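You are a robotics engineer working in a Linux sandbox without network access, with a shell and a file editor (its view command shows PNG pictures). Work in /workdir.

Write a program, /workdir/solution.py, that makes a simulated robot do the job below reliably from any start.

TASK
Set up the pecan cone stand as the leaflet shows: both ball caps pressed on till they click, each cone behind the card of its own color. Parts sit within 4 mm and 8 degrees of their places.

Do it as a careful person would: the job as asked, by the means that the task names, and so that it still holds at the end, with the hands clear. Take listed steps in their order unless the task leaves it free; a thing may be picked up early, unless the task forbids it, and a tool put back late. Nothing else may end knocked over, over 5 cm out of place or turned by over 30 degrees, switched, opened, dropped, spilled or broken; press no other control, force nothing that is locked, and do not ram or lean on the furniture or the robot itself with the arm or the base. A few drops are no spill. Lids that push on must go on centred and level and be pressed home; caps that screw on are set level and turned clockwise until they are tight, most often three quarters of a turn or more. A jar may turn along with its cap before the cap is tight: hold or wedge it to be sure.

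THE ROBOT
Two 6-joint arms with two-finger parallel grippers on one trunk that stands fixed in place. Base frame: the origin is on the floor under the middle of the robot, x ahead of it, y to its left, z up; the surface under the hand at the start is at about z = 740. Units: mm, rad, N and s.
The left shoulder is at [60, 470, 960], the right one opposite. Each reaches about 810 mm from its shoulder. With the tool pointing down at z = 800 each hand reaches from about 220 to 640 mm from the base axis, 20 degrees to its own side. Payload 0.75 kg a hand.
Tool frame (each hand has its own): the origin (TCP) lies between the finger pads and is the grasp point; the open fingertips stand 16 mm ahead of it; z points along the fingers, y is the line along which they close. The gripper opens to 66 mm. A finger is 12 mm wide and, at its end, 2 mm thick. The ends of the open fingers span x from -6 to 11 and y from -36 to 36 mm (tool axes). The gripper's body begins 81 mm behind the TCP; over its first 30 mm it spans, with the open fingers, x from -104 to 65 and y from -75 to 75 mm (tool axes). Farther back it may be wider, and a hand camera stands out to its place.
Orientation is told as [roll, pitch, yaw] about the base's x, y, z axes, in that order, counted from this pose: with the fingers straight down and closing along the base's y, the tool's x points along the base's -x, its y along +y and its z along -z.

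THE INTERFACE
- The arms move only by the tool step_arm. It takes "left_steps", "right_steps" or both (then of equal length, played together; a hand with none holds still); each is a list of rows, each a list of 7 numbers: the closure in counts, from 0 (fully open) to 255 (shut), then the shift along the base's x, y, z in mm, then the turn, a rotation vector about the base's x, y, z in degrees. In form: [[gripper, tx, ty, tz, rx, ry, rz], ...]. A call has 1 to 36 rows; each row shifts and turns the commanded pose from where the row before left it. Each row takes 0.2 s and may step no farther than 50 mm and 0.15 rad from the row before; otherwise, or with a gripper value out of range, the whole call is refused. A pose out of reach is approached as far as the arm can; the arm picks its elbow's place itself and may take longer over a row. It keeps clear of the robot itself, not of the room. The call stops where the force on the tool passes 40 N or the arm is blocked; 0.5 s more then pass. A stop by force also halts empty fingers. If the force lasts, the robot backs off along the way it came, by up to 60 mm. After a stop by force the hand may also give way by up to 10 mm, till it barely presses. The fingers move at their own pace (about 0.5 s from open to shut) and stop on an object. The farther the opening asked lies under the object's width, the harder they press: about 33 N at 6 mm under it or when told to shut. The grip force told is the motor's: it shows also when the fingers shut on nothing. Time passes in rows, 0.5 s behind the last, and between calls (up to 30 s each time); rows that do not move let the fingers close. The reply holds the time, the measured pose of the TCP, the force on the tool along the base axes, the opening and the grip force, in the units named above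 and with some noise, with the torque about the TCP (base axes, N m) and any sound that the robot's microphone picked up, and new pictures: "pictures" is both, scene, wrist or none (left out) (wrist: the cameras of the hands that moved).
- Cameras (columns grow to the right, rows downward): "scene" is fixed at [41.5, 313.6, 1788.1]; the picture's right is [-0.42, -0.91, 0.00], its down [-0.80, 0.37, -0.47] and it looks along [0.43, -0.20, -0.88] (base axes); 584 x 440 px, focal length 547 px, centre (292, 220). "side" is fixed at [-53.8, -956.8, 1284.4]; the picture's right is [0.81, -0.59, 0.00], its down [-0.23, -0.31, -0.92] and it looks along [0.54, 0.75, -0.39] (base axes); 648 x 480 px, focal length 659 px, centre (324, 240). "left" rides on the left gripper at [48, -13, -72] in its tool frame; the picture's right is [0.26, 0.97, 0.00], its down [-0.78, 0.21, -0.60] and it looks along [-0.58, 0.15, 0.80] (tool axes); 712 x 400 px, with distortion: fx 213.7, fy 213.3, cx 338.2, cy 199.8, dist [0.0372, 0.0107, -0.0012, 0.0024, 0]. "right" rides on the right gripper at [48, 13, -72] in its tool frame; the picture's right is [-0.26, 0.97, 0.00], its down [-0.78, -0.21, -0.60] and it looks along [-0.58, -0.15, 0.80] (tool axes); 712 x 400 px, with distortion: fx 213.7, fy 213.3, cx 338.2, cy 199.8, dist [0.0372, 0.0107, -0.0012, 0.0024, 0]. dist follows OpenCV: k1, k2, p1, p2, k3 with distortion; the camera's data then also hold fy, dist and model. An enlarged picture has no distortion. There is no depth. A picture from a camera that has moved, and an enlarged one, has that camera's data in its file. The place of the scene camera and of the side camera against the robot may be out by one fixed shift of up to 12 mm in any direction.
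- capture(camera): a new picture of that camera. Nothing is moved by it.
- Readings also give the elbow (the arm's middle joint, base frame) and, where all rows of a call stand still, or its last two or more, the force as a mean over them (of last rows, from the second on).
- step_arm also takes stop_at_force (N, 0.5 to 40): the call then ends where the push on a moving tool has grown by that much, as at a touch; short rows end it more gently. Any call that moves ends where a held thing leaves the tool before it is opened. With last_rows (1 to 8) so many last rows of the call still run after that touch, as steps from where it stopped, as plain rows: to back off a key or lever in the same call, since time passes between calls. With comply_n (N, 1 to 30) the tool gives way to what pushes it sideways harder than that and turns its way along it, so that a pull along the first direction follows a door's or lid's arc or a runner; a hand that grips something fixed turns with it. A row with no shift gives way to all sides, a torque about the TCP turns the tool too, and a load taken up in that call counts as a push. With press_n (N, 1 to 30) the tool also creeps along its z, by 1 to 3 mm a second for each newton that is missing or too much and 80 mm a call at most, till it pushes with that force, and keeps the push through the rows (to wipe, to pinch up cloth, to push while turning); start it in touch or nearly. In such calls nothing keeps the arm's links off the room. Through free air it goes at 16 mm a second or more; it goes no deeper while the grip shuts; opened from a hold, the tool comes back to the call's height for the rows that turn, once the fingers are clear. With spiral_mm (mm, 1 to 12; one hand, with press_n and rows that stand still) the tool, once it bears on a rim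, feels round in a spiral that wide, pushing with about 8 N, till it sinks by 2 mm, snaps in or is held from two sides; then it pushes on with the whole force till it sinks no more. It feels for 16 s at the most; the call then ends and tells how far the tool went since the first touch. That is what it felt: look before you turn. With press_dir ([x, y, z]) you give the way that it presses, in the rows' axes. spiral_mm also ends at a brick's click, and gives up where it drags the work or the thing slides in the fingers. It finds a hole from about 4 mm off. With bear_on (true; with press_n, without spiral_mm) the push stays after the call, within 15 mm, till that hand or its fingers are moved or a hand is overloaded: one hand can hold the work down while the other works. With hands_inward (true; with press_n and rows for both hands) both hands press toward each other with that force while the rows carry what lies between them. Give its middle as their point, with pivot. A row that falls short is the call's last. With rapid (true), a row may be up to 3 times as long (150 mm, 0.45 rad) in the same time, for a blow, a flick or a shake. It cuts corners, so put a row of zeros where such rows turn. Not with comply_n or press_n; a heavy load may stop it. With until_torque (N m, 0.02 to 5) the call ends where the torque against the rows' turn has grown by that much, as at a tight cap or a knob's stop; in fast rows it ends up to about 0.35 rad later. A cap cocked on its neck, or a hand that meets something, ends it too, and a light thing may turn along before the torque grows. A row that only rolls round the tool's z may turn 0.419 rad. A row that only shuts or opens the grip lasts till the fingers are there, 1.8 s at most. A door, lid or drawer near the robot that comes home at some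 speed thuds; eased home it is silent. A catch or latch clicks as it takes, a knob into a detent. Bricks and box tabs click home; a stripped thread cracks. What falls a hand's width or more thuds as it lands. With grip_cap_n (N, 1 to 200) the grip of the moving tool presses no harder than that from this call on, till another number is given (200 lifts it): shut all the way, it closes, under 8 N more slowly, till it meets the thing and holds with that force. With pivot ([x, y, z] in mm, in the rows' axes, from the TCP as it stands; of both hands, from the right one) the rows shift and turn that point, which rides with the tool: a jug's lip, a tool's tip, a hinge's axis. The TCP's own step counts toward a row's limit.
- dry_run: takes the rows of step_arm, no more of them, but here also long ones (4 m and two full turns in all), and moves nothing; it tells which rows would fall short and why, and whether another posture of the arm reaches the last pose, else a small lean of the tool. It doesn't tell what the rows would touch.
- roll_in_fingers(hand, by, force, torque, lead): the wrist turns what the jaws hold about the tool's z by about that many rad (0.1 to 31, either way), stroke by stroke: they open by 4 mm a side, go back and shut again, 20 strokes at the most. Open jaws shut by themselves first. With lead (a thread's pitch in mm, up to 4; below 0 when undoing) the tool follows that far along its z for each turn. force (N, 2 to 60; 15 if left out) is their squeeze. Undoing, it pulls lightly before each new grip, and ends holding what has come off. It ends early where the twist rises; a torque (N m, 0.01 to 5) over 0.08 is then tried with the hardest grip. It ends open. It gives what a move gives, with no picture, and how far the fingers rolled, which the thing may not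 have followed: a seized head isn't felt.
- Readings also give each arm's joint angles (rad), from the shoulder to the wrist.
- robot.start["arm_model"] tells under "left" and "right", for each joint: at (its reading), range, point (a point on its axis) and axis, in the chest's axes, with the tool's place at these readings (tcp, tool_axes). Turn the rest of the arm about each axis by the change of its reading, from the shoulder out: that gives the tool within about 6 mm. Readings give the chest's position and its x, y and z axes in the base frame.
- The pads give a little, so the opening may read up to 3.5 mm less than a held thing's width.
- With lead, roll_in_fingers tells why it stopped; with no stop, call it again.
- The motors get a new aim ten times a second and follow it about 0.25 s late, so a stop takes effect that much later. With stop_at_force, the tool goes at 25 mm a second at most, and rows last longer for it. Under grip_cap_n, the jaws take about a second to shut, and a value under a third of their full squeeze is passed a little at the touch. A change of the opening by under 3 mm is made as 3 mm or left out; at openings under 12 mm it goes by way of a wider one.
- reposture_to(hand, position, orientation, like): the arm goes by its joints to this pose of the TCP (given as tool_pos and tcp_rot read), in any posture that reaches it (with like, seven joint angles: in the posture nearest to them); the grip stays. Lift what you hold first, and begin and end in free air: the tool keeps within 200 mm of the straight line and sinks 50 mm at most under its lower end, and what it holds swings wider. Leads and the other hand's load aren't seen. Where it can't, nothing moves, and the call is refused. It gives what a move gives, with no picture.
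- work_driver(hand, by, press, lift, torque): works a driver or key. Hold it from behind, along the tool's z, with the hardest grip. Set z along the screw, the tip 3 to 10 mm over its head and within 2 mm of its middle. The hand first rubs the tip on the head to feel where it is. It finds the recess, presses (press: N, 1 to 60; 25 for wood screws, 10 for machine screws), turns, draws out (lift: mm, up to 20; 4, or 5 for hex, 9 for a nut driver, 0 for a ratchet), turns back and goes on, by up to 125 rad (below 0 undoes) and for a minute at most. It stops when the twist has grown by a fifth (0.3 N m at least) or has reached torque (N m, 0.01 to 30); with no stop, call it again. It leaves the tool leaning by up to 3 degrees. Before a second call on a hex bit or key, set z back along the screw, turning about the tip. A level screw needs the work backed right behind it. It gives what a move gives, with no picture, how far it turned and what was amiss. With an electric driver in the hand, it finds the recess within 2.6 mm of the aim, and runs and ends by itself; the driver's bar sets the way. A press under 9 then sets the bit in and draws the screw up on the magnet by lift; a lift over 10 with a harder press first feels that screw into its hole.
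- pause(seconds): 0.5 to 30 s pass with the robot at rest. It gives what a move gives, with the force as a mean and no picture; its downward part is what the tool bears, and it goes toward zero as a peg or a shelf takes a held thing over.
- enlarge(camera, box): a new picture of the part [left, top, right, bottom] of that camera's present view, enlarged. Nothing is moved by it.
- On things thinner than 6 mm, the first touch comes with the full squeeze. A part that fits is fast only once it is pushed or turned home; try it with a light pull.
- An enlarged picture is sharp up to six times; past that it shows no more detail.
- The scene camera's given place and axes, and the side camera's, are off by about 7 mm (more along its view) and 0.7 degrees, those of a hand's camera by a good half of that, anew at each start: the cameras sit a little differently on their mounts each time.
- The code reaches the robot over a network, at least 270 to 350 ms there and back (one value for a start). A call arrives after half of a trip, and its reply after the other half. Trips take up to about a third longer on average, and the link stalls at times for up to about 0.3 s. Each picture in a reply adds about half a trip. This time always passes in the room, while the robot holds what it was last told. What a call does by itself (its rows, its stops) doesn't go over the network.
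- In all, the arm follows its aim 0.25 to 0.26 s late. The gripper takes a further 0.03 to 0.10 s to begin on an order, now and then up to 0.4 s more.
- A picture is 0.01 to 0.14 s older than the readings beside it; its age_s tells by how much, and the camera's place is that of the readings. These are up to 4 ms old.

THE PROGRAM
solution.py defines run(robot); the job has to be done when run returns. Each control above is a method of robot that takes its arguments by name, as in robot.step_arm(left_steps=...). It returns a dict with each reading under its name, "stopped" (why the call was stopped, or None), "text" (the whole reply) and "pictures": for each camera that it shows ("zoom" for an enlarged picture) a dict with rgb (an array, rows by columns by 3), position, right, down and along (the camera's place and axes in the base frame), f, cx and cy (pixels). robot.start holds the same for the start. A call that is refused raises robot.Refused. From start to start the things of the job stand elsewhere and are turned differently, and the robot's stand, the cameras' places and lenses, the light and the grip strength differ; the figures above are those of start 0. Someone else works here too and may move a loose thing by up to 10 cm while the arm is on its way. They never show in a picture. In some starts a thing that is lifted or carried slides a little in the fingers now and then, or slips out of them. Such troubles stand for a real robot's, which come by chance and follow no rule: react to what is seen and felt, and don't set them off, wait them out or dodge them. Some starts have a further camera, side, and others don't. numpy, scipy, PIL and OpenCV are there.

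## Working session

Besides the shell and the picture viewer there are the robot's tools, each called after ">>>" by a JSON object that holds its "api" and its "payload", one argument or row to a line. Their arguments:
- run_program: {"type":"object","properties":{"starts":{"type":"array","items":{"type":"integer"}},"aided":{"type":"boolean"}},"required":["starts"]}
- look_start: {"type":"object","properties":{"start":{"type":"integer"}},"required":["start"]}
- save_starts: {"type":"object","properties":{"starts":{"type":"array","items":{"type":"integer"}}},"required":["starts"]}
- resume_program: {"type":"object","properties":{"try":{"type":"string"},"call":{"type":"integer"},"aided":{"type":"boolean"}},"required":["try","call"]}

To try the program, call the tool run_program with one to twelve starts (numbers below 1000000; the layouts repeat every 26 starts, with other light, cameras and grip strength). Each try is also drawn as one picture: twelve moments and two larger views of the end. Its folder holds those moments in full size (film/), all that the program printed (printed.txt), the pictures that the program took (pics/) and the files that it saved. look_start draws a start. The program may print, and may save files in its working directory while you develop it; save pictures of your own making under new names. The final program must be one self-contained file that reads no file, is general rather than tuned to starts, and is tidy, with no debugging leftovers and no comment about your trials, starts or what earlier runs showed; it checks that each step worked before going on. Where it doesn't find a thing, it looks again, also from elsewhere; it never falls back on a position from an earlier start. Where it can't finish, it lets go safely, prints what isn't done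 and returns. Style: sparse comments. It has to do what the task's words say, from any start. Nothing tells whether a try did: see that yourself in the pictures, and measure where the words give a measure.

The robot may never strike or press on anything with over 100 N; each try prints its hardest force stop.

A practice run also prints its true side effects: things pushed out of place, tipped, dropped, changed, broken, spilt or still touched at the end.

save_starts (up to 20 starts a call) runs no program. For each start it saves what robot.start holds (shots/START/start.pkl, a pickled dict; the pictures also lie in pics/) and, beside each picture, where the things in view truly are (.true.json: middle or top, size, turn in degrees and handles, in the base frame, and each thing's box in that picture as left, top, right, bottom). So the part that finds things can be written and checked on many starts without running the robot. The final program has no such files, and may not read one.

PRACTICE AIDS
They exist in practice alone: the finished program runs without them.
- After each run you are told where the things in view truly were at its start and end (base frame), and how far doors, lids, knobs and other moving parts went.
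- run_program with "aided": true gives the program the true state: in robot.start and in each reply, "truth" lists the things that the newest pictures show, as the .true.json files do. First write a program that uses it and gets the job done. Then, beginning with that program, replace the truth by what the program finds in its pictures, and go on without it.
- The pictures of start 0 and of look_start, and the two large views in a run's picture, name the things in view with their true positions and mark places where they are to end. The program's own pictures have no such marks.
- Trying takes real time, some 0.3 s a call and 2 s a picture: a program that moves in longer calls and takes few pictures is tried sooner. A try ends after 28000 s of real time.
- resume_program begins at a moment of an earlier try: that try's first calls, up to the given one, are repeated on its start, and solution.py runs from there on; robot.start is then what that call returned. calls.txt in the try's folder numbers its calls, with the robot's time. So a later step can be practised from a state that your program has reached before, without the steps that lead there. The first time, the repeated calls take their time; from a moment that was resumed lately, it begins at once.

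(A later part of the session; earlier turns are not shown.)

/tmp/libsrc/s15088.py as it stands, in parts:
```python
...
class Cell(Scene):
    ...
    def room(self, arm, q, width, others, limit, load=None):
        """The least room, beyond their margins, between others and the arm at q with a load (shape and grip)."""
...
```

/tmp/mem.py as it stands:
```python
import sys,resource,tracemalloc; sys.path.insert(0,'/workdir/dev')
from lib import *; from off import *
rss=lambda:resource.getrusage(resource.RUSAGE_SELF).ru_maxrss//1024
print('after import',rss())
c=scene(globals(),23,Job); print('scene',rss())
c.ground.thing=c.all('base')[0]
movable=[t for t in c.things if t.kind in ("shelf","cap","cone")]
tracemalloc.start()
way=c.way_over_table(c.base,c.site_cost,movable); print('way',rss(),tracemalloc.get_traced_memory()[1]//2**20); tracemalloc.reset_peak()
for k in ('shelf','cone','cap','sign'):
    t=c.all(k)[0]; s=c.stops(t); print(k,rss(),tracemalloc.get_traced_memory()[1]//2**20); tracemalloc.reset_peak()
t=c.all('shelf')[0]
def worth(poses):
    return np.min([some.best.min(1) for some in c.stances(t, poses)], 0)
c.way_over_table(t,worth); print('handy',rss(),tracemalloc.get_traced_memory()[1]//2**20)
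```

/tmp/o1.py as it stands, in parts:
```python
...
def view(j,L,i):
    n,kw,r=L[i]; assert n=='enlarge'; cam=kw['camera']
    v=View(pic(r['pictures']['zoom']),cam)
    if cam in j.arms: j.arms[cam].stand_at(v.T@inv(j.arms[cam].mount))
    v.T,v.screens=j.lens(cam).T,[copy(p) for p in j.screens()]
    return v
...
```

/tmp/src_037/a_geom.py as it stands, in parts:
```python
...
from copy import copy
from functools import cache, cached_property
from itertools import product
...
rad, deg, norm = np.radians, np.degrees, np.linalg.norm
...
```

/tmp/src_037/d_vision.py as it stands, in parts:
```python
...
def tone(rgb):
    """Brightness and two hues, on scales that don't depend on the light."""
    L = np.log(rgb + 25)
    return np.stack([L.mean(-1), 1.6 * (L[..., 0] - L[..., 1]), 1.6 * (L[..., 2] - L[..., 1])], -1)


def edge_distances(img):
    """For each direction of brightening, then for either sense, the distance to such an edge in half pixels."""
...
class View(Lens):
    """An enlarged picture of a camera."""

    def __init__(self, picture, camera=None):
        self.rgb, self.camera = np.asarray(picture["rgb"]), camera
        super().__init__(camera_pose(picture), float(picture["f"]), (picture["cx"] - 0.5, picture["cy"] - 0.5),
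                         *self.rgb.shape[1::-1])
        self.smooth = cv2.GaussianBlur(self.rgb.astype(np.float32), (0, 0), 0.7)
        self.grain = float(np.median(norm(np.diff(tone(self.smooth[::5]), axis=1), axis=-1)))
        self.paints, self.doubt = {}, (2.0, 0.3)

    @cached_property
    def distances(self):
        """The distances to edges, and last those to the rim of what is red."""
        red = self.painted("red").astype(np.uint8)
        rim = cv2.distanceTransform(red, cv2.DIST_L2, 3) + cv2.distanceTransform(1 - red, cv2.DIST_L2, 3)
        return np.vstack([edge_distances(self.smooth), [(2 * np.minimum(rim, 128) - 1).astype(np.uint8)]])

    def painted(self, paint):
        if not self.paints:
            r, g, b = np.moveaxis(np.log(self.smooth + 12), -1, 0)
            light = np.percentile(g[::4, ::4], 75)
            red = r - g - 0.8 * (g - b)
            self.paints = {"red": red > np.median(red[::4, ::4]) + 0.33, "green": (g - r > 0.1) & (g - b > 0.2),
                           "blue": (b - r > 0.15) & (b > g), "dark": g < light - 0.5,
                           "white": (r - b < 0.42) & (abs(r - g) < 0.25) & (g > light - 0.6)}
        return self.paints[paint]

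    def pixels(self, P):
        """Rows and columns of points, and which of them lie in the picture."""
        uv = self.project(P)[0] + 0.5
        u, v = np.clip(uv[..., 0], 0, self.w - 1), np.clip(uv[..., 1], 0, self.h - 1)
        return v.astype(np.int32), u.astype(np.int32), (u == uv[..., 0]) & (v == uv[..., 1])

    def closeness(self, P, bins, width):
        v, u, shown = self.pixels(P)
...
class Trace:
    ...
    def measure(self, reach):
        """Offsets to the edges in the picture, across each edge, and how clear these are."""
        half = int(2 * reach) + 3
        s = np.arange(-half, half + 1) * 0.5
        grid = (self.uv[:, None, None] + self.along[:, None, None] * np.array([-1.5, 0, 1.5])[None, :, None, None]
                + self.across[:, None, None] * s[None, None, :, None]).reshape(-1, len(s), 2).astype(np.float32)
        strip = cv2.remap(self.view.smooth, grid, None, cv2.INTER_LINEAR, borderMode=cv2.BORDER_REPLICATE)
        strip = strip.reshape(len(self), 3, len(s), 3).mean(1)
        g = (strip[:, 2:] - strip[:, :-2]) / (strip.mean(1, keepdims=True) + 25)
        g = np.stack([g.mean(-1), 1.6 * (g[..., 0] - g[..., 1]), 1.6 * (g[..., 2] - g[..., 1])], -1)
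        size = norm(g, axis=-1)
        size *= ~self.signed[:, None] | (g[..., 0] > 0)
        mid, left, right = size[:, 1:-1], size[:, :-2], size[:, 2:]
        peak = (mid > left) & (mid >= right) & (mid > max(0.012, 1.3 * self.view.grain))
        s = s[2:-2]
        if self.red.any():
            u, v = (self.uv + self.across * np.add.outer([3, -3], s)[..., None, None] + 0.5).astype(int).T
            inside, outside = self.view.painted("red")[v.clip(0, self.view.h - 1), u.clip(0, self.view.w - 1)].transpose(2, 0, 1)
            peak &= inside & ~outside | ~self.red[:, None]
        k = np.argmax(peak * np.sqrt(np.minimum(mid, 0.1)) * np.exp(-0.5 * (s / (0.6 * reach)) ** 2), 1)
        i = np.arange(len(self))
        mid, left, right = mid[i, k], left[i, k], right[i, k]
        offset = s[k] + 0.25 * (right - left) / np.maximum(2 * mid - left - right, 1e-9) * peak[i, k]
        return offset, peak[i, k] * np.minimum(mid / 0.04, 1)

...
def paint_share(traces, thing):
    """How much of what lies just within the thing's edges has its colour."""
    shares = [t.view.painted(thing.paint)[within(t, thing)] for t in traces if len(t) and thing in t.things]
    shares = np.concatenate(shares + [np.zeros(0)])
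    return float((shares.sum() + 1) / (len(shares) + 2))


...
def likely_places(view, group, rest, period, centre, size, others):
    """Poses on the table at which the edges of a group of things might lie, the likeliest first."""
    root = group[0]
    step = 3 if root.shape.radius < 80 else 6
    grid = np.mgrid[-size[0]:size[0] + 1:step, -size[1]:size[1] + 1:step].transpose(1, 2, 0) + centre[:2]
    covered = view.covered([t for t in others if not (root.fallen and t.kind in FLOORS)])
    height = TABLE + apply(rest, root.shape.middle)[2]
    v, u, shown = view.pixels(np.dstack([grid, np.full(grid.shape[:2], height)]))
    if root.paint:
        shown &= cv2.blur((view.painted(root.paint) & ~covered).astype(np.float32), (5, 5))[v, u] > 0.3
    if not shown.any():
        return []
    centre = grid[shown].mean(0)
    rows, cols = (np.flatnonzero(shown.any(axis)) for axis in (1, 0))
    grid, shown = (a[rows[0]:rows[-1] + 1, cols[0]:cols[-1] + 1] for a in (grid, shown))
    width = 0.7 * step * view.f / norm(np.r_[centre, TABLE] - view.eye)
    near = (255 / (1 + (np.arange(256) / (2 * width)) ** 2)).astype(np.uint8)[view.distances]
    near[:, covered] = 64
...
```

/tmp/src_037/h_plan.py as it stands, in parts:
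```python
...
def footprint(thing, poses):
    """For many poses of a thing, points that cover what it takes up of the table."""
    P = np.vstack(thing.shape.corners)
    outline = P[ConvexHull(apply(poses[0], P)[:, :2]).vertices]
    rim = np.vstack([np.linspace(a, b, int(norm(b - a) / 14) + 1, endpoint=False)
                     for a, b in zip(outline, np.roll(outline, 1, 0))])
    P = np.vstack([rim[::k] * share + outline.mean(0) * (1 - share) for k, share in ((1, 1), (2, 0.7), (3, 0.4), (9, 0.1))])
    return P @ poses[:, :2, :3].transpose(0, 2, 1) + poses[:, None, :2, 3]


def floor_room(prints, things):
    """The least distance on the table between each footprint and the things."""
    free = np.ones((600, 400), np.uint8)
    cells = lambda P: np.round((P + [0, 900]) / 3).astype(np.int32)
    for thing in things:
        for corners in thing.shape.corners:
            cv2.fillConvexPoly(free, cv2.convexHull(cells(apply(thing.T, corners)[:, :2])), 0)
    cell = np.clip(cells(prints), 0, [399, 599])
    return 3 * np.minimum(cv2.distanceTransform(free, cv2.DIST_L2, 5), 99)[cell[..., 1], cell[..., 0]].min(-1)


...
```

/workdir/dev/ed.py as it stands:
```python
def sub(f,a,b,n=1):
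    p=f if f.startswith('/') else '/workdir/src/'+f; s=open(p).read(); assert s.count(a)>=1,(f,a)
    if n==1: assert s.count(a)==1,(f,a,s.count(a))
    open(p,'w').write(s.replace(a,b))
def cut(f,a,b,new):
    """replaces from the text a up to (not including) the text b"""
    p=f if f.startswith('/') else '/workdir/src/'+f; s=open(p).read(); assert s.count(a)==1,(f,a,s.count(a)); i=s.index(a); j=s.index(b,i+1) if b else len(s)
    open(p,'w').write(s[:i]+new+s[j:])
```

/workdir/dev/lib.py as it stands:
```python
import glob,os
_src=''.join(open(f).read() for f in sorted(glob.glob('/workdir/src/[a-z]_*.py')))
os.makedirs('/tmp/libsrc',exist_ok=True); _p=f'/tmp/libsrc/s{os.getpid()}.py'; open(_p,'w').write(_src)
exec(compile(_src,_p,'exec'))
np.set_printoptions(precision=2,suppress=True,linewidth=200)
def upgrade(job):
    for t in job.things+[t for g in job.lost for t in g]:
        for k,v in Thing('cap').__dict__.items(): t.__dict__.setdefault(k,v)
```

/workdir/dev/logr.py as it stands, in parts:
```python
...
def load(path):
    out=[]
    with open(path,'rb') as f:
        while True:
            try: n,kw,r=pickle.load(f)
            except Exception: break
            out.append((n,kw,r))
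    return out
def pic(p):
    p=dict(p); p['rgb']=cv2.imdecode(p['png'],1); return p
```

```bash
cd /workdir && cat src/j_job.py
```

```text
# ---------------------------------------------------------------- the job

# for each kind: how deep it goes onto or into its place, how well it has to be lined up, and its play when there
FITS = {"board": (10, 0.8, spread((0.4, 0.5, 0.3), (0.2, 0.6, 0.3))),
        "shelf": (22, 1.0, spread((0.8, 0.5, 0.4), (0.3, 0.2, 0.3))),
        "cap": (12, 0.9, spread((0.8, 0.6, 1.0), 0.1)),
        "cone": (73, 1.0, spread((0.8, 0.8, 1.0), (2.0, 2.0, 0.1))),
        "post": (12, 0.9, spread((0.8, 0.6, 0.5), (0.6, 0.6, 0.1))),
        "sign": (14, 1.0, spread((1.2, 0.8, 0.5), (1.0, 0.2, 0.4))),
        "card": (7, 0.8, spread((0.4, 0.4, 0.7), (2.5, 0.5, 0.5)))}
# the cones leave no room for the hand right above a card, so it goes in leaning forward, till the slot has pried it
# somewhat upright in the fingers, and drops the last bit
CARD_LEAN, CARD_PRY, CARD_DROP = rad(13), rad(4.5), 3.0


class Place:
    """Where a part belongs: on a point of one or two parts that are put up before it."""

    def __init__(self, name, kind, paint, *bearers):
        self.name, self.kind, self.paint, self.bearers, self.thing = name, kind, paint, bearers, None
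        self.seat = at(*np.mean([apply(place.seat, point) for place, point in bearers], 0)) if bearers else np.eye(4)
        self.ground = bearers[0][0].ground if bearers else self

    def goal(self):
        points = [apply(place.thing.T, point) for place, point in self.bearers]
        along = points[1] - points[0] if len(points) == 2 else self.bearers[0][0].thing.T[:3, 0]
        return at(*np.mean(points, 0), np.arctan2(along[1], along[0]))

    def entry(self):
        return self.goal() @ pose(rx(CARD_LEAN), CARD_DROP * Z) if self.kind == "card" else self.goal()

    def surroundings(self):
        return surroundings(Thing(self.kind, T=raised(self.goal(), FITS[self.kind][0] / 2)), 30)

    def holds(self, thing, slack=1.0):
        """Whether a thing sits well in this place."""
        point, lean = (np.array([0, 0, 5.0]), 9) if self.kind == "card" else (thing.shape.middle, 5)
        off = norm(apply(thing.T, point) - apply(self.goal(), point))
        high = abs(apply(thing.T, thing.shape.ends)[:, 2] - self.goal()[2, 3]).max()
        return off < 3.2 * slack and high < 2.8 * slack and (deg(tilt_of(thing.T)) < lean * slack or self.kind == "cap")


def leaflet_steps():
    """The base, and the places in the order of the leaflet."""
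    base, ends = Place("base", "base", None), (("left", -END), ("right", END))
    rows = [(paint, COLOURS[paint]) for paint in ("blue", "green", "red")]
    boards = [Place(f"{end} end board", "board", None, (base, (u, 14, 6))) for end, u in ends]
    on_boards = lambda name, kind, point: [Place(f"{end} {name}", kind, None, (board, point))
                                           for (end, _), board in zip(ends, boards)]
    front = Place("front shelf", "shelf", None, *((board, (0, -36, 82)) for board in boards))
    back = Place("back shelf", "shelf", None, *((board, (0, 36, 110)) for board in boards))
    caps, posts = on_boards("ball cap", "cap", (0, -36, 92)), on_boards("sign post", "post", (0, 36, 120))
    cones = lambda row, shelf: [Place(f"{paint} {row} cone", "cone", paint, (shelf, (u, 0, -63))) for paint, u in rows]
    sign = Place("sign", "sign", None, *((post, (0, 0, 71)) for post in posts))
    cards = [Place(f"{paint} card", "card", paint, (base, (u, -72, 6))) for paint, u in rows]
    return base, [*boards[::-1], front, back, *caps, *cones("back", back), *posts, sign, *cones("front", front), *cards]


class Job(Handler):
    def __init__(self, robot):
        super().__init__(robot)
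        self.ground, self.places = leaflet_steps()
        self.troubles = 0

    @property
    def base(self):
        return self.ground.thing

    def left_at(self, place):
        return [t for t in self.things if t.on is self.base and t.seat is place.seat]

    def parts_for(self, place):
        """The parts that may be taken up for a place: the one that sits badly there, or else the loose ones."""
        if any(other.thing for other in self.places for bearer, _ in other.bearers if bearer is place):
            return []
        used = [t for t in self.family(self.base) if not t.fallen] + [other.thing for other in self.places]
        return self.left_at(place) or [t for t in self.all(place.kind, place.paint) if t not in used and self.family(t) == [t]]

    def site_cost(self, poses):
        """How hard it would be to put the stand up with its base at each of the poses."""
        rack = self.all("rack")[0]
        near = min(self.arms.values(), key=lambda arm: norm(shoulder(arm.side) - rack.middle))
        overhang = self.edge - footprint(self.base, poses)[..., 0].min(1)
        costs = np.where((overhang < 55) & (poses[:, 0, 3] < 480), np.maximum(overhang, 0) / 60, np.inf)
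        for place in self.places:
            if place.kind in ("board", "card", "shelf", "sign") and np.isfinite(costs).any():
                arm, grips, ok = near if place.kind in ("board", "card") else self.other(near), LIFTS[place.kind], costs < 9
                costs[ok] += Stances(self, arm, None, poses[ok] @ place.seat, grips, grips.rise).best.min(1)
                costs[~ok] = np.inf
        return costs

    def bring_base(self):
        """Does the next move that gets the base to where both arms can work on it; tells whether it is there."""
        self.empty_hands()
        if not self.all("base") or not self.all("rack"):
            raise Trouble("the base or the rack of parts isn't to be found")
        self.ground.thing = self.all("base")[0]
        movable = [t for t in self.things if t.kind in ("shelf", "cap", "cone")]
        way = self.way_over_table(self.base, self.site_cost, movable)
        if way is None:
            raise Trouble("there is no way to get the base within reach")
        if len(way) == 1:
            return True
        prints = footprint(self.base, way[1:])
        blocking = [t for t in movable if floor_room(prints, [t]).min() < 10]
        if not blocking:
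            if not self.slide(self.base, way):
                raise Trouble("there is no hold to slide the base by")
            return False
        plans = []
        for thing in [self.family(t)[-1] for t in blocking]:
            place = next(p for p in self.places[::-1] if p.kind == thing.kind and p.paint in (None, thing.paint))
            stops = self.stops(thing, keep_clear=[Thing("base", T=T) for T in way])
            plans.append((self.by_table(self.starts(thing), stops, self.stances(thing, [way[-1] @ place.seat])), thing))
        plan, thing = min(plans, key=lambda some: some[0][0])
        if not self.shift(thing, LIFTS[thing.kind], plan) and not any(self.make_handy(t, None) for _, t in plans):
            raise Trouble(f"the {thing} can't be got out of the way of the base")
        return False

    def fill(self, place):
        """Does the next move that gets a part to its place; tells whether it is there."""
        if self.base not in self.things:
            raise Trouble("the stand isn't to be found")
        for thing, *_ in self.lost:
            if thing.fallen and thing.kind == place.kind and self.troubles < 3:
                raise Trouble(f"the {thing} isn't to be found")
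        holders = lambda: [arm for arm in self.arms.values() if arm.held]
        if len(holders()) != 1 or self.troubles % 2 == 0:
            self.empty_hands()
            if place.kind == "card":
                self.name_cards()
            if self.already_there(place):
                return True
            parts = self.parts_for(place)
            astray = [t for t in parts if t.fallen or toppled(t)]
            free = all(gap(t, Thing(place.kind, T=place.goal()), 1) > 0 for t in astray)
            if not (self.fetch(astray, place) or free and self.fetch([t for t in parts if t not in astray], place)):
                raise Trouble(f"no part can be got to the place of the {place.name}")
        return any(self.put_up(arm, place) for arm in holders())

    def name_cards(self):
        """Tells the cards apart by the hues in which they show; one that has hardly shown is looked at first."""
        cards = [card for card in self.all("card") if not card.paint]
        for card, turn, arm in product(cards, (-90, 90), self.arms.values()):
            if sum(map(len, card.tones)) < 120:
                heading = deg(yaw_of(card.T)) + turn
                with suppress(Trouble):
                    self.travel(arm, pointing(card.middle + rz(rad(heading)) @ [-90, 0, 130], heading))
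                    self.look([arm.name], surroundings(card, 60), {card: 2})
        hues = {card: np.median(np.vstack([np.zeros(3), *card.tones]), 0) for card in cards}
        for paint, tint in (("red", Y), ("blue", Z), ("green", -Y - Z))[:len(hues)]:
            card = max(hues, key=lambda card: hues[card] @ tint)
            card.paint = paint
            del hues[card]

    def already_there(self, place):
        """Has a close look at what was left at a place or fell into it; tells whether that sits well."""
        for thing in self.all(place.kind, place.paint):
            if thing.fallen and place.holds(thing, 1.5):
                self.leave(thing, place)
        for thing in self.left_at(place):
            stances = self.stances(thing, [place.entry()])
            cost, arm, hold, _ = self.direct(stances, stances)
            if cost < np.inf:
                arm.set_fingers(LIFTS[thing.kind].opening)
                self.travel(arm, raised(place.entry() @ hold, LIFTS[thing.kind].rise))
                if self.settle(arm, place, thing):
                    return True
        return False

    def ends(self, thing, place, grips=None):
        return self.stances(thing, [place.entry()], grips, FITS[place.kind][0] + 8)

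    def fetch(self, parts, place):
        """Gets one of the parts into a hand that can put it in its place, or a step nearer to that; tells whether it could."""
        plans = [(*self.direct(self.starts(t, grips), self.ends(t, place, grips)), t, grips) for t in parts for grips in lifts(t)]
        if any(plan[0] < np.inf for plan in plans):
            _, arm, hold, _, thing, grips = min(plans, key=lambda plan: plan[0])
            self.take(arm, thing, hold, grips)
            return True
        ways = self.pass_on, self.turn_round, self.clear_away, self.reach_for, self.make_handy
        return any(way(thing, place) for way in ways[::1 if self.troubles < 4 else -1] for thing in parts)

    def pass_on(self, thing, place):
        """Takes a thing up and hands it to the other arm."""
        return any(self.relay(thing, self.starts(thing, grips), self.ends(thing, place)) for grips in lifts(thing))

    def turn_round(self, thing, place):
        """Lays a thing down where it can be taken with a hold that suits its place."""
        plan = lambda grips: self.by_table(self.starts(thing, grips), self.stops(thing, grips), self.ends(thing, place, grips))
        return thing.kind != "card" and any(self.shift(thing, grips, plan(grips)) for grips in lifts(thing))

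    def clear_away(self, thing, place):
        """Lays a thing that has fallen awkwardly flat on a free part of the table, within reach of the arm that needs it."""
        if not (thing.fallen or toppled(thing)):
            return False
        poses, extra = self.free_spots(thing)
        ends = self.ends(thing, place)[::-1 if toppled(thing) else 1]
        extra += np.min([some.best.min(1) + end.least() for some, end in zip(self.stances(thing, poses, lifts(thing)[0]), ends)], 0)
        plan = lambda grips: self.direct(self.starts(thing, grips), self.stances(thing, poses, grips, extra=extra))
        return any(self.shift(thing, grips, plan(grips)) for grips in lifts(thing) + SPARE.get(thing.kind, []))

    def reach_for(self, thing, place):
        """Tips a far sign into the fingers of one arm and hands it to the other."""
        if thing.kind != "sign" or toppled(thing):
            return False
        options = [(self.stances(thing, [thing.T @ tip], FAR_OFF, slant=0.9), tip) for tip in TIPS]
        options.sort(key=lambda option: min(some.best.min() for some in option[0]))
        ends = self.ends(thing, place)
        return any(self.relay(thing, starts, ends, tip) for starts, tip in options)

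    def make_handy(self, thing, _):
        """Slides a thing that lies too far off or too close to the robot to be lifted."""
        def worth(poses):
            costs = np.min([some.best.min(1) for some in self.stances(thing, poses)], 0)
            return np.where(footprint(thing, poses)[..., 0].min(1) > PLATFORM + 65, 3 * costs, np.inf)

        if thing.kind not in SLIDES or thing.on is not None or thing.fallen or toppled(thing):
            return False
        way = self.way_over_table(thing, worth)
        return way is not None and self.slide(thing, way)

    def put_up(self, arm, place):
        thing, ground, (depth, tolerance, _) = arm.held, place.ground.thing, FITS[place.kind]
        thing.berths.append(place.goal())
        self.best_stance(arm, [place.entry()], depth + 8)
        tool = lambda height: raised(place.entry(), height) @ inv(arm.grip)
        self.travel(arm, tool(depth + 15))
        self.watch_held(arm, place.surroundings(), [ground])
        if self.crowding(arm, thing, tool(0), arm.grips, 0) == np.inf:
            raise Trouble(f"the {thing} sits awkwardly in the fingers")
        if place.kind == "cone":
            depth = 25
            arm.move(tool(depth + 20), speed=8)
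        ends = lambda: apply(arm.grip, thing.shape.ends)
        under = lambda height: arm.miss(tool(height), ends())[:, 2]
        look = lambda: self.watch_held(arm, place.surroundings(), [ground], 2)
        arm.snapped = entered = False
        for attempt in range(18):
            self.line_up(arm, lambda: tool(depth + 3), ends(), tolerance, look=look if entered or attempt % 3 == 0 else None)
            arm.move(tool(depth - (4.5 if place.kind == "card" else 6)), speed=2.5)
            entered = under(depth).min() > 2.2
            if entered and self.seat(arm, place, look):
                break
            for _ in range(3):
                arm.move(raised(arm.T, 3 + max(under(depth + 3).max(), 3)), speed=4)
                if under(depth + 3).max() < 0:
                    break
        else:
            raise Trouble(f"the {thing} doesn't go in")
        self.leave(thing, place)
        self.let_go(arm)
        thing.fast = place.kind == "cap" and arm.snapped
        return self.settle(arm, place, thing)

    def leave(self, thing, place):
        depth, _, play = FITS[place.kind]
        thing.sit(place.ground.thing, place.seat, play, (0, 0, depth))
        thing.rest = 0
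        if place.kind in ("cap", "card"):
            thing.T = place.goal()

    def seat(self, arm, place, look):
        """Takes a part that has entered its place on down; tells whether it may be let go."""
        thing, goal = arm.held, place.goal()
        if place.kind == "cone":
            arm.move(raised(goal, 1) @ inv(arm.grip), speed=5)
            return True
        if place.kind == "card":
            pried = arm.grip @ twist(np.r_[0, 0, 0, -CARD_PRY * X], thing.pivot)
            arm.move(raised(place.entry(), -1) @ pose(rx(-CARD_PRY)) @ inv(pried), speed=3)
            look()
            return place.holds(thing, 2.8)
        arm.move(raised(goal, -2) @ inv(arm.grip), speed=5)
        if place.kind == "cap":
            if arm.snapped or place.holds(thing, 1.15) and self.press_home(arm, (9, 13, 16, 19)):
                return True
            look()
            # a cap that is half way down its peg rights itself when it is let go
            off = thing.middle - apply(place.goal(), thing.shape.middle)
            return norm(off[:2]) < 5 and -3.5 < off[2] < 7
        for force in (4, 7, 11):
            arm.push(force, force, force, 0, 0)
            if thing.T[2, 3] < goal[2, 3] + 1:
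                break
        look()
        return place.holds(thing, 1.3)

    def settle(self, arm, place, thing):
        """Looks at a part that was left at its place, and presses a cap that hasn't clicked; tells whether it sits well."""
        sure, = self.look([arm.name, *self.fixed], place.surroundings(), {thing: 3})
        if sure < 0.45 and not thing.fast:
            if sure < 0.3:
                self.lose(thing)
            raise Trouble(f"the {thing} isn't to be seen at its place")
        if place.kind == "cap" and not thing.fast:
            self.press_cap(arm, place, thing)
        if thing.fast or place.holds(thing):
            place.thing = thing
        return place.thing is not None

    def press_home(self, arm, forces):
        """Bears down harder and harder till a cap snaps on, or the fingers slide; tells whether it snapped."""
        lowest = arm.T[2, 3] - 4.5
        with suppress(Trouble):
            for force in forces:
                if arm.snapped or arm.T[2, 3] < lowest or arm.load > 26:
                    break
                arm.push(force, force, force)
        arm.push(0, 0)
        return arm.snapped

    def press_cap(self, arm, place, cap):
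        """Presses a cap that sits on its peg with the tips of the fingers."""
        arm.set_fingers(7)
        arm.snapped, R = False, arm.T[:3, :3]
        tool = lambda height: pose(R, apply(place.goal(), (0, 0, 23 + height)) - R @ TIP)
        for _ in range(3):
            self.line_up(arm, lambda: tool(7), [TIP], 1.0)
            arm.move(tool(-1), speed=2.5)
            self.press_home(arm, (9, 13, 16, 19, 22))
            arm.move(raised(arm.T, 25), speed=10)
            cap.fast = arm.snapped
            self.sight([arm.name, *self.fixed], place.surroundings(), {cap: 3, self.base: 3})
            if cap.fast or not place.holds(cap):
                break

    def set_aside(self, arm):
        """Lays the held thing on the table; what doesn't stand by itself goes back into the rack."""
        thing, rack = arm.held, Place("rack", "rack", None)
        if thing.kind in ("board", "card") and not toppled(thing) and self.all("rack"):
            rack.thing = self.all("rack")[0]
            self.put_up(arm, Place("rack", thing.kind, thing.paint, (rack, thing.home)))
        else:
            poses, extra = self.free_spots(thing)
            self.lay(arm, self.best_stance(arm, poses, 0, extra))

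    def put_down(self, arm):
        """Lowers the held thing onto a free part of the table, however it sits in the fingers."""
        thing, T = arm.held, self.parks[arm.name]
        P = apply(T, np.vstack([apply(arm.grip, thing.shape.wires), TIP]))
        for spot in self.free_spots(thing)[0][::50]:
            with suppress(Trouble):
                if arm.held and not arm.has_dropped:
                    self.travel(arm, at(*spot[:2, 3] - P[:, :2].mean(0), TABLE + 25 - P[:, 2].min()) @ T)
                    arm.move(raised(arm.T, -23), speed=4)
                    self.lose(thing)
                    self.let_go(arm)

    def empty_hands(self):
        for arm in [arm for arm in self.arms.values() if arm.held]:
            try:
                self.set_aside(arm)
            except Trouble:
                self.back_off(arm)
                if arm.held:
                    self.put_down(arm)
                raise

    def persist(self, move, *arguments):
        """Repeats a move, recovering from what goes wrong, till it tells that its step is done."""
        self.troubles, self.setbacks, upset = 0, [], False
        for _ in range(20):
            try:
                if upset:
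                    self.recover(self.troubles - 1)
                upset = False
                if move(*arguments):
                    return
            except (Trouble, self.robot.Refused) as trouble:
                print(f"{trouble}; looking again")
                self.troubles, upset = self.troubles + 1, True
                self.setbacks += [arm.T for arm in self.arms.values()]
                if self.troubles > 8:
                    raise
        raise Trouble("many moves led nowhere")

    def inspect(self):
        """Looks the stand over from its front, and frees the places whose parts are amiss; tells whether none is."""
        arm = min(self.arms.values(), key=lambda arm: apply(inv(self.base.T), shoulder(arm.side))[1])
        self.park(self.other(arm))
        toward = deg(yaw_of(self.base.T)) + 90
        for back, height, lean in ((380, 250, 60), (330, 270, 55), (260, 250, 45), (160, 260, 20)):
            with suppress(Trouble):
                self.travel(arm, pointing(apply(self.base.T, (0, -back, height)), toward, lean, toward))
                break
        P = round_about(self.base.T[:3, 3], 130, 245)
        views = [self.snap(camera, P) for camera in (arm.name, *self.fixed)]
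        self.park(arm)
        views += [self.snap(camera, P) for camera in self.fixed]
        self.fit(views, {self.base: 2})
        amiss = []
        for place in self.places:
            thing = place.thing
            others = [t for t in self.things if t is not thing]
            sure = support([Trace(view, [thing], others) for view in views])
            if not place.holds(thing, 1.2) if sure > 0.4 else share_shown(views, [thing], others) > 0.3:
                amiss.append(place)
        for place in amiss:
            print(f"the {place.name} seems out of place")
            place.thing = None
        return not amiss

    def assemble(self):
        self.persist(self.survey)
        self.persist(self.bring_base)
        for _ in range(3):
            for place in self.places:
                if not place.thing:
                    self.persist(self.fill, place)
            if self.inspect():
                return

    def stand_down(self):
        """Lets go of everything and gets the hands clear."""
        for move in (self.back_off, self.set_aside, self.put_down, self.park):
            for arm in self.arms.values():
                if arm.held or move in (self.back_off, self.park):
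                    with suppress(Trouble, self.robot.Refused):
                        move(arm)


def run(robot):
    job = Job(robot)
    try:
        job.assemble()
    except (Trouble, robot.Refused) as trouble:
        print(f"giving up: {trouble}")
        job.stand_down()
    undone = [place.name for place in job.places if not place.thing]
    undone += [f"the click of the {p.name}" for p in job.places if p.kind == "cap" and p.thing and not p.thing.fast]
    print("not done: " + ", ".join(undone) if undone else "the stand is set up")
```

```bash
cd /workdir && cat dev/t6.py dev/hooks.py dev/cfg.py dev/replay.py dev/mk.py dev/ed.py dev/logr.py; ls dev runs | head -150; free -m; df -h /workdir | tail -1
```

```text
import hooks,drops,os,traceback,resource,re as _re
from hooks import say
_run=run
def run(robot):
    cfg={}; exec(open('/workdir/dev/cfg.py').read(),cfg)
    start=int(_re.search(r'start(\d+)',os.getcwd()).group(1))
    open('cfg.py','w').write(open('/workdir/dev/cfg.py').read())
    if start in cfg.get('NO_SIDE',()): robot.start['pictures'].pop('side',None)
    robot=hooks.install(globals(),robot); hooks.trace(globals())
    for name in ('survey','bring_base','fill','inspect','recover'):
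        def wrapped(self,*a,f=getattr(Job,name),name=name):
            r=f(self,*a); hooks.checkpoint(self,getattr(a[0],'name',name) if a else name); return r
        setattr(Job,name,wrapped)
    drops.install(globals(),cfg,start,say)
    try: _run(robot)
    except Exception: say(traceback.format_exc()); print('CRASH',traceback.format_exc()[-200:])
    say('END rss',resource.getrusage(resource.RUSAGE_SELF).ru_maxrss//1024)
"""development hooks: logging, overlays, checkpoints"""
import pickle,time,os,cv2,numpy as np
from logr import Log
from viz import draw,sheet
class Ctx: n=0; t0=time.time(); c0=time.process_time(); log=None
def wire(im,v,things,col,s=1):
    for t in things:
        for c in t.shape.corners:
            uv,d=v.project(c@t.T[:3,:3].T+t.T[:3,3])
            if d.min()>3:
                h=cv2.convexHull(((uv+.5)*s-.5).astype(np.float32))[:,0]; cv2.polylines(im,[np.round(h*16).astype(np.int32)],True,col,1,cv2.LINE_AA,4)
def say(*a):
    with open('dev.txt','a') as f: print(f'[{Ctx.log.n if Ctx.log else 0}]',*a,file=f)
def install(G,robot):
    Ctx.log=robot=Log(robot); np.set_printoptions(precision=2,suppress=True,linewidth=200)
    Scene,Trace=G['Scene'],G['Trace']; fit=Scene.fit
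    def fit2(self,views,focus):
        Ctx.n+=1; T0={t:t.T.copy() for t in focus}; t0=time.process_time()
        out=fit(self,views,focus); ims=[]
        for v in views:
            ims.append(draw([Trace(v,self.things,most=900)],1))
        os.makedirs('looks',exist_ok=True); sheet(ims,f'looks/{Ctx.n:03d}.jpg',len(ims))
        msg=[]
        for t,q in zip(focus,out):
            xi=G['untwist'](t.T@G['inv'](T0[t]),T0[t][:3,3]); msg.append(f'{t} {q:.2f} d{xi[:3].round(1)} {np.degrees(xi[3:]).round(1)}')
        say(f'look{Ctx.n}',','.join(f"{v.camera}{G['support']([Trace(v,self.things)]):.2f}" for v in views),' | '.join(msg),*[f'{n[0]}b{a.bias[:3].round(1)}{np.degrees(np.linalg.norm(a.bias[3:])):.2f}' for n,a in self.arms.items() if any(v.camera==n for v in views)],f'{time.process_time()-t0:.1f}s')
        return out
    Scene.fit=fit2
    return robot

class P(pickle.Pickler):
    def persistent_id(s,o):
        G=Ctx.G
        if o is Ctx.log: return ('robot',)
        if isinstance(o,type) and G.get(o.__name__) is o and o.__module__==G['Thing'].__module__: return ('class',o.__name__)
        if isinstance(o,G['Shape']):
            for k,v in G['SHAPES'].items():
                if v is o: return ('shape',k)
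class U(pickle.Unpickler):
    def persistent_load(s,p): return Ctx.log if p[0]=='robot' else Ctx.G[p[1]] if p[0]=='class' else Ctx.G['SHAPES'][p[1]]
def checkpoint(job,what=''):
    os.makedirs('ck',exist_ok=True); lenses=job.lenses
    for l in lenses.values():
        for a in ('rgb','smooth','distances','paints'): l.__dict__.pop(a,None)
    keep={k:job.__dict__.pop(k) for k in ('fill','inspect') if k in job.__dict__}
    with open(f'ck/{Ctx.log.n}.pkl','wb') as f: P(f).dump(job)
    job.__dict__.update(keep)
    r=Ctx.log.lastmove; np.save(f'ck/{Ctx.log.n}.npy',np.r_[r['left_tool_pos'],r['right_tool_pos'],r['left_tcp_rot'],r['right_tcp_rot'],r['time_s']/300])
    say('CHECKPOINT',what,f'wall {time.time()-Ctx.t0:.0f}s')
def restore(path=None):
    import glob
    if path is None:
        r=Ctx.log.start; sig=np.r_[r['left_tool_pos'],r['right_tool_pos'],r['left_tcp_rot'],r['right_tcp_rot'],r['time_s']/300]
        d,path=min((np.linalg.norm(np.load(f)-sig),f[:-3]+'pkl') for f in glob.glob('/workdir/runs/*/ck/*.npy')); say('resume',path,d)
    Ctx.log.n=int(os.path.basename(path)[:-4])
    with open(path,'rb') as f: job=U(f).load()
    if '/022_' in path:
        for a in job.arms.values(): a.trail=np.zeros((2,6))
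    G=Ctx.G
    job.__dict__.setdefault('setbacks',[])
    if not hasattr(job,'lost'):
        job.lost=[]; job.troubles=0
        for t in job.things: t.rests=G['RESTS'].get(t.kind,[(np.eye(4),360)])
        for a in job.arms.values(): a.least_width=0; a.snapped=False
    return job
def trace(G):
    """log the skills"""
    Ctx.G=G; Job,Arm=G['Job'],G['Arm']
    def wrap(cls,name,before=None,after=None):
        f=getattr(cls,name)
        def g(self,*a,**k):
            if before: say(name,before(self,*a,**k))
            r=f(self,*a,**k)
            if after: say(name,after(self,r,*a,**k))
            return r
        setattr(cls,name,g)
    lean=lambda T:f'{np.degrees(np.arccos(-T[2,2])):.0f}'
    wrap(Job,'grasp',lambda s,arm,t,h,*a:f'{arm.name} {t} at {t.T[:3,3].round(0)} lean {lean(t.T@h)}')
    wrap(Job,'recover',lambda s,*a:'...',lambda s,r,*a:f'lost {[str(g[0]) for g in s.lost]}')
    wrap(Job,'review',None,lambda s,r,*a:f'{[(str(t),t.middle.round(0).tolist(),t in s.things) for t in r]}')
    wrap(G['Place'],'holds',None,lambda s,r,t,*a:f'{r} {s.name} off {(G["apply"](G["inv"](s.goal()),t.middle)-t.shape.middle).round(1)} tilt {np.degrees(G["tilt_of"](t.T)):.1f}')
    def tr(self,*a): say('TROUBLE',*a); Exception.__init__(self,*a)
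    G['Trouble'].__init__=tr
    wrap(Job,'lay',lambda s,arm,T:f'{T[:3,3].round(0)}')
    wrap(Job,'put_up',lambda s,arm,p:f'{arm.name} {p.name}')
    wrap(Job,'slide',lambda s,t,way:f'{t} {len(way)} to {way[-1][:2,3].round(0)} {np.degrees(G["yaw_of"](way[-1])):.0f}')
    wrap(Arm,'set_fingers',None,lambda s,r,w,*a:f'{w} -> {s.width}')
    wrap(Arm,'push',None,lambda s,r,*f:f'{f} at {s.T[:3,3].round(1)} F {Ctx.log.last[s.name+"_contact_force"]} w {s.width} {"SNAP" if s.snapped else ""}')
    wrap(Arm,'move',None,lambda s,r,*p,**k:f'miss {s.miss(p[-1],[G["TIP"]])[0].round(1)} {np.degrees(G["rotvec"](p[-1][:3,:3]@s.T[:3,:3].T)).round(1)} z {s.T[2,3]:.1f} F {Ctx.log.last[s.name+"_contact_force"]}')
    wrap(Arm,'descend',None,lambda s,r,T,*g:f'miss {s.miss(T,[G["TIP"]])[0].round(1)} {np.degrees(G["rotvec"](T[:3,:3]@s.T[:3,:3].T)).round(1)} z {s.T[2,3]:.1f} way {s.way.round(1)}')
DROPS={}
ONLY=()
NO_SIDE=(130,137,143)
"""replays a logged run with the code that made it, and stores the state before each fit: replay.py run [srcdir]"""
import sys,os,glob,pickle,io; sys.path.insert(0,'/workdir/dev')
import numpy as np, hooks
from logr import load,pic
run_=sys.argv[1]; srcdir=sys.argv[2] if len(sys.argv)>2 else '/workdir/src'
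G={'__name__':'<solution>'}; exec(compile(''.join(open(f).read() for f in sorted(glob.glob(srcdir+'/[a-z]_*.py'))),'src','exec'),G)
L=load(f'/workdir/runs/{run_}/log.pkl')
class Replay:
    class Refused(Exception): pass
    def __init__(s): s.n=0; s.start=s.full(0)
    def full(s,i):
        r=dict(L[i][2]); r['pictures']={c:dict(pic(p),index=i) for c,p in r['pictures'].items()}; return r
    def __getattr__(s,name):
        def call(**kw):
            if s.n+1>=len(L): raise SystemExit('end')
            n,k,r=L[s.n+1]
            if n!=name:
                if name=='reposture_to': raise s.Refused()
                raise SystemExit(f'diverged at {s.n+1}: {name} vs {n}')
            s.n+=1; return s.full(s.n)
        return call
robot=Replay(); hooks.Ctx.G=G; hooks.Ctx.log=robot
out=f'/workdir/runs/{run_}/fits'; os.makedirs(out,exist_ok=True)
vi=G['View'].__init__
def vi2(s,p,camera=None): vi(s,p,camera); s.index=p.get('index')
G['View'].__init__=vi2
def dump(name,job,views,extra):
    for l in job.lenses.values():
        for a in ('rgb','smooth','distances','paints'): l.__dict__.pop(a,None)
    with open(f'{out}/{name}.pkl','wb') as f: hooks.P(f).dump((job,[(v.index,v.camera,v.T,v.screens,v.doubt) for v in views],extra))
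cnt=[0]; fit=G['Scene'].fit; review=G['Scene'].review
def fit2(s,views,focus):
    cnt[0]+=1; dump(f'f{cnt[0]:03d}',s,views,focus); return fit(s,views,focus)
def review2(s,views,sought=None):
    dump(f'r{robot.n:04d}',s,views,sought); return review(s,views,sought)
G['Scene'].fit=fit2; G['Scene'].review=review2
import re as _re
_m=_re.search(r'TEST DROP',open(f'/workdir/runs/{run_}/dev.txt').read())
if _m:
    cfg={}; exec(open(sys.argv[3] if len(sys.argv)>3 else '/workdir/dev/cfg.py').read(),cfg); import drops; drops.install(G,cfg,int(run_.split('start')[1]),lambda *a:None)
G['run'](robot); print(run_,'done',robot.n,cnt[0])
"""mk.py [test file] : builds solution.py from src (+ a development tail)"""
import glob,sys
src=''.join(open(f).read() for f in sorted(glob.glob('/workdir/src/[a-z]_*.py')))
if len(sys.argv)>1: src+='\n\nimport sys; sys.path.insert(0,"/workdir/dev")\n'+open(sys.argv[1]).read()
compile(src,'solution.py','exec'); open('/workdir/solution.py','w').write(src); print(len(src.splitlines()),'lines')
def sub(f,a,b,n=1):
    p=f if f.startswith('/') else '/workdir/src/'+f; s=open(p).read(); assert s.count(a)>=1,(f,a)
    if n==1: assert s.count(a)==1,(f,a,s.count(a))
    open(p,'w').write(s.replace(a,b))
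def cut(f,a,b,new):
    """replaces from the text a up to (not including) the text b"""
    p=f if f.startswith('/') else '/workdir/src/'+f; s=open(p).read(); assert s.count(a)==1,(f,a,s.count(a)); i=s.index(a); j=s.index(b,i+1) if b else len(s)
    open(p,'w').write(s[:i]+new+s[j:])
import pickle,time,numpy as np,cv2
class Log:
    """wraps the robot and records each call"""
    def __init__(s,robot,name='log.pkl'):
        s.r=robot; s.f=open(name,'wb'); s.Refused=robot.Refused; s.start=robot.start; s.n=0; s.lastmove=s.last=robot.start; s.put('start',{},robot.start)
    def put(s,name,kw,r,note=None):
        r=dict(r); pics={}
        for c,p in (r.get('pictures') or {}).items():
            p=dict(p); p['png']=cv2.imencode('.png',p.pop('rgb'))[1]; pics[c]=p
        r['pictures']=pics
        pickle.dump((name,kw,r),s.f); s.f.flush()
    def note(s,**kw):
        pickle.dump(('note',kw,{}),s.f); s.f.flush()
    def __getattr__(s,name):
        def call(**kw):
            r=getattr(s.r,name)(**kw); s.n+=1; s.put(name,kw,r); s.last=r
            if 'left_tool_pos' in r: s.lastmove=r
            odd=[l for l in r.get('text','').split('\n') if l and not l.startswith(('time_s','left_','right_','chest','left j','right j'))]
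            if name!='enlarge' and (odd or r.get('stopped')):
                with open('dev.txt','a') as f: print(f'[{s.n}] !!',r.get('stopped'),odd,file=f)
            return r
        return call
def load(path):
    out=[]
    with open(path,'rb') as f:
        while True:
            try: n,kw,r=pickle.load(f)
            except Exception: break
            out.append((n,kw,r))
    return out
def pic(p):
    p=dict(p); p['rgb']=cv2.imdecode(p['png'],1); return p
dev:
__pycache__
aims.py
askewdry.py
basic.py
cal.pkl
cal.py
cfg.py
ckload.py
det.py
dimfit.py
dropdry.py
drops.py
dry.py
ed.py
fake.py
fb.py
fing.py
fitbench.py
hooks.py
j.py
kin.py
lib.py
logr.py
lostcase.py
mk.py
mkscenes.py
mkscenes2.py
models0.py
off.py
replay.py
scenes.pkl
survey_check.py
t1.py
t2.py
t3.py
t4.py
t5.py
t6.py
viz.py

runs:
002_start1
004_start0
005_start0
006_start0
007_start0
008_start0
009_start27
009_start29
009_start30
009_start33
009_start36
009_start38
010_start27
010_start30
011_start0
012_start0
013_start0
014_start0
015_start0
016_start0
017_start0
018_start0
019_start0
020_start0
020_start27
021_start0
022_start0
022_start27
022_start29
022_start30
023_start0
024_start0
025_start0
026_start0
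027_start0
028_start0
029_start0
029_start27
030_start0
030_start27
030_start30
030_start37
031_start26
031_start55
031_start57
031_start60
032_start54
032_start58
032_start61
032_start65
032_start66
032_start67
032_start68
032_start69
034_start70
034_start71
034_start72
034_start73
034_start74
034_start75
034_start87
034_start94
035_start101
035_start80
035_start81
035_start84
035_start86
035_start88
035_start90
035_start91
036_start75
036_start76
036_start77
036_start78
036_start79
036_start80
036_start86
036_start88
037_start127
037_start128
037_start129
037_start130
037_start133
037_start135
037_start137
037_start139
037_start141
037_start143
037_start145
037_start147
               total        used        free      shared  buff/cache   available
Mem:            3984         404        3368          13         469        3579
Swap:              0           0           0
/dev/vda        252G   16G   66G  20% /
```

```bash
cd /workdir && cat > /tmp/e1.py <<'EOF'
import sys; sys.path.insert(0,'/workdir/dev')
from ed import *
sub('a_geom.py','from functools import cache, cached_property','from functools import cache, lru_cache')
sub('d_vision.py','''    """An enlarged picture of a camera."""
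''','''    """An enlarged picture of a camera; to save memory, what is derived from it is kept for the latest views only."""
''')
cut('d_vision.py','        self.smooth = cv2.GaussianBlur','    def pixels(self, P):','''        self.grain = float(np.median(norm(np.diff(tone(self.smooth[::5]), axis=1), axis=-1)))
        self.doubt = 2.0, 0.3

    @property
    @lru_cache(6)
    def smooth(self):
        return cv2.GaussianBlur(self.rgb.astype(np.float32), (0, 0), 0.7)

    @property
    @lru_cache(7)
    def distances(self):
        """The distances to edges, and last those to the rim of what is red."""
        red = self.paints["red"].astype(np.uint8)
        rim = cv2.distanceTransform(red, cv2.DIST_L2, 3) + cv2.distanceTransform(1 - red, cv2.DIST_L2, 3)
        return np.vstack([edge_distances(self.smooth), [(2 * np.minimum(rim, 128) - 1).astype(np.uint8)]])

    @property
    @lru_cache(12)
    def paints(self):
        r, g, b = np.moveaxis(np.log(self.smooth + 12), -1, 0)
        light = np.percentile(g[::4, ::4], 75)
        red = r - g - 0.8 * (g - b)
        return {"red": red > np.median(red[::4, ::4]) + 0.33, "green": (g - r > 0.1) & (g - b > 0.2),
                "blue": (b - r > 0.15) & (b > g), "dark": g < light - 0.5,
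                "white": (r - b < 0.42) & (abs(r - g) < 0.25) & (g > light - 0.6)}

''')
sub('d_vision.py','self.view.painted("red")[','self.view.paints["red"][')
sub('d_vision.py','t.view.painted(thing.paint)[','t.view.paints[thing.paint][')
sub('d_vision.py','view.painted(root.paint) &','view.paints[root.paint] &')
sub('h_plan.py','''    return P @ poses[:, :2, :3].transpose(0, 2, 1) + poses[:, None, :2, 3]
''','''    return np.float32(np.c_[P, np.ones(len(P))]) @ np.float32(poses[:, :2]).transpose(0, 2, 1)
''')
sub('h_plan.py','''    cell = np.clip(cells(prints), 0, [399, 599])
    return 3 * np.minimum(cv2.distanceTransform(free, cv2.DIST_L2, 5), 99)[cell[..., 1], cell[..., 0]].min(-1)
''','''    room = 3 * np.minimum(cv2.distanceTransform(free, cv2.DIST_L2, 5), 99).T
    batches = (np.clip(cells(some), 0, [399, 599]) for some in np.array_split(prints, len(prints) // 2000 + 1))
    return np.concatenate([room[cell[..., 0], cell[..., 1]].min(-1) for cell in batches])
''')
EOF
python3 /tmp/e1.py; grep -n "painted" src/* dev/*.py | head; sed -i 's/s.n<4/s.n<9/' dev/mem.py; export OMP_NUM_THREADS=1; time python3 dev/mem.py 037_start127 /workdir/src 260
```

```text
dev/mkscenes2.py:10:        v=View(st['pictures'][cam]); m=v.painted('red').astype(np.uint8)
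start 42
loaded 87 87
(440, 584, 3)
10 gather rss 156 peak 163 11.1s
61 calibrate rss 294 peak 294 11.2s
61 survey rss 289 peak 295 40.7s
61 way_over_table rss 290 peak 323 2.6s
86 bring_base rss 290 peak 323 4.6s
103 bring_base rss 290 peak 323 6.4s
123 bring_base rss 290 peak 323 5.6s
150 bring_base rss 250 peak 323 6.8s
150 bring_base rss 250 peak 323 2.3s
end 281 323
real	1m22.731s
user	1m22.074s
sys	0m0.658s
```

```bash
cd /workdir && sed -e "s/^print('start',rss())/import tracemalloc; tracemalloc.start()/" -e "s/'peak',peak(),f/'peak',peak(),[x>>20 for x in tracemalloc.get_traced_memory()],f/" dev/mem.py > /tmp/mem2.py; export OMP_NUM_THREADS=1; time python3 /tmp/mem2.py 037_start127 /workdir/src 62; python3 - <<'EOF'
import sys; sys.path.insert(0,'/workdir/dev')
from logr import *
L=load('/workdir/runs/037_start127/log.pkl')
print([ (k['camera'],pic(r['pictures']['zoom'])['rgb'].shape[:2]) for n,k,r in L[:62] if n=='enlarge'])
import cv2; print(cv2.getNumThreads())
EOF
```

```text
loaded 105 105
(440, 584, 3)
10 gather rss 174 peak 181 [67, 85] 30.0s
61 calibrate rss 307 peak 307 [128, 166] 23.4s
61 survey rss 311 peak 310 [121, 166] 88.7s
61 way_over_table rss 312 peak 344 [121, 204] 2.8s
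end 312 344
[('scene', (440, 584)), ('scene', (440, 584)), ('scene', (440, 584)), ('left', (398, 712)), ('left', (398, 712)), ('left', (398, 712)), ('left', (398, 712)), ('left', (398, 712)), ('left', (398, 712)), ('left', (398, 712)), ('left', (398, 712)), ('right', (398, 712)), ('right', (398, 712)), ('right', (398, 712)), ('right', (398, 712)), ('right', (398, 712)), ('right', (398, 712)), ('right', (398, 712)), ('right', (398, 712)), ('side', (480, 648)), ('side', (480, 648)), ('side', (480, 648))]
2
real	1m36.721s
user	1m36.176s
sys	0m0.562s
```

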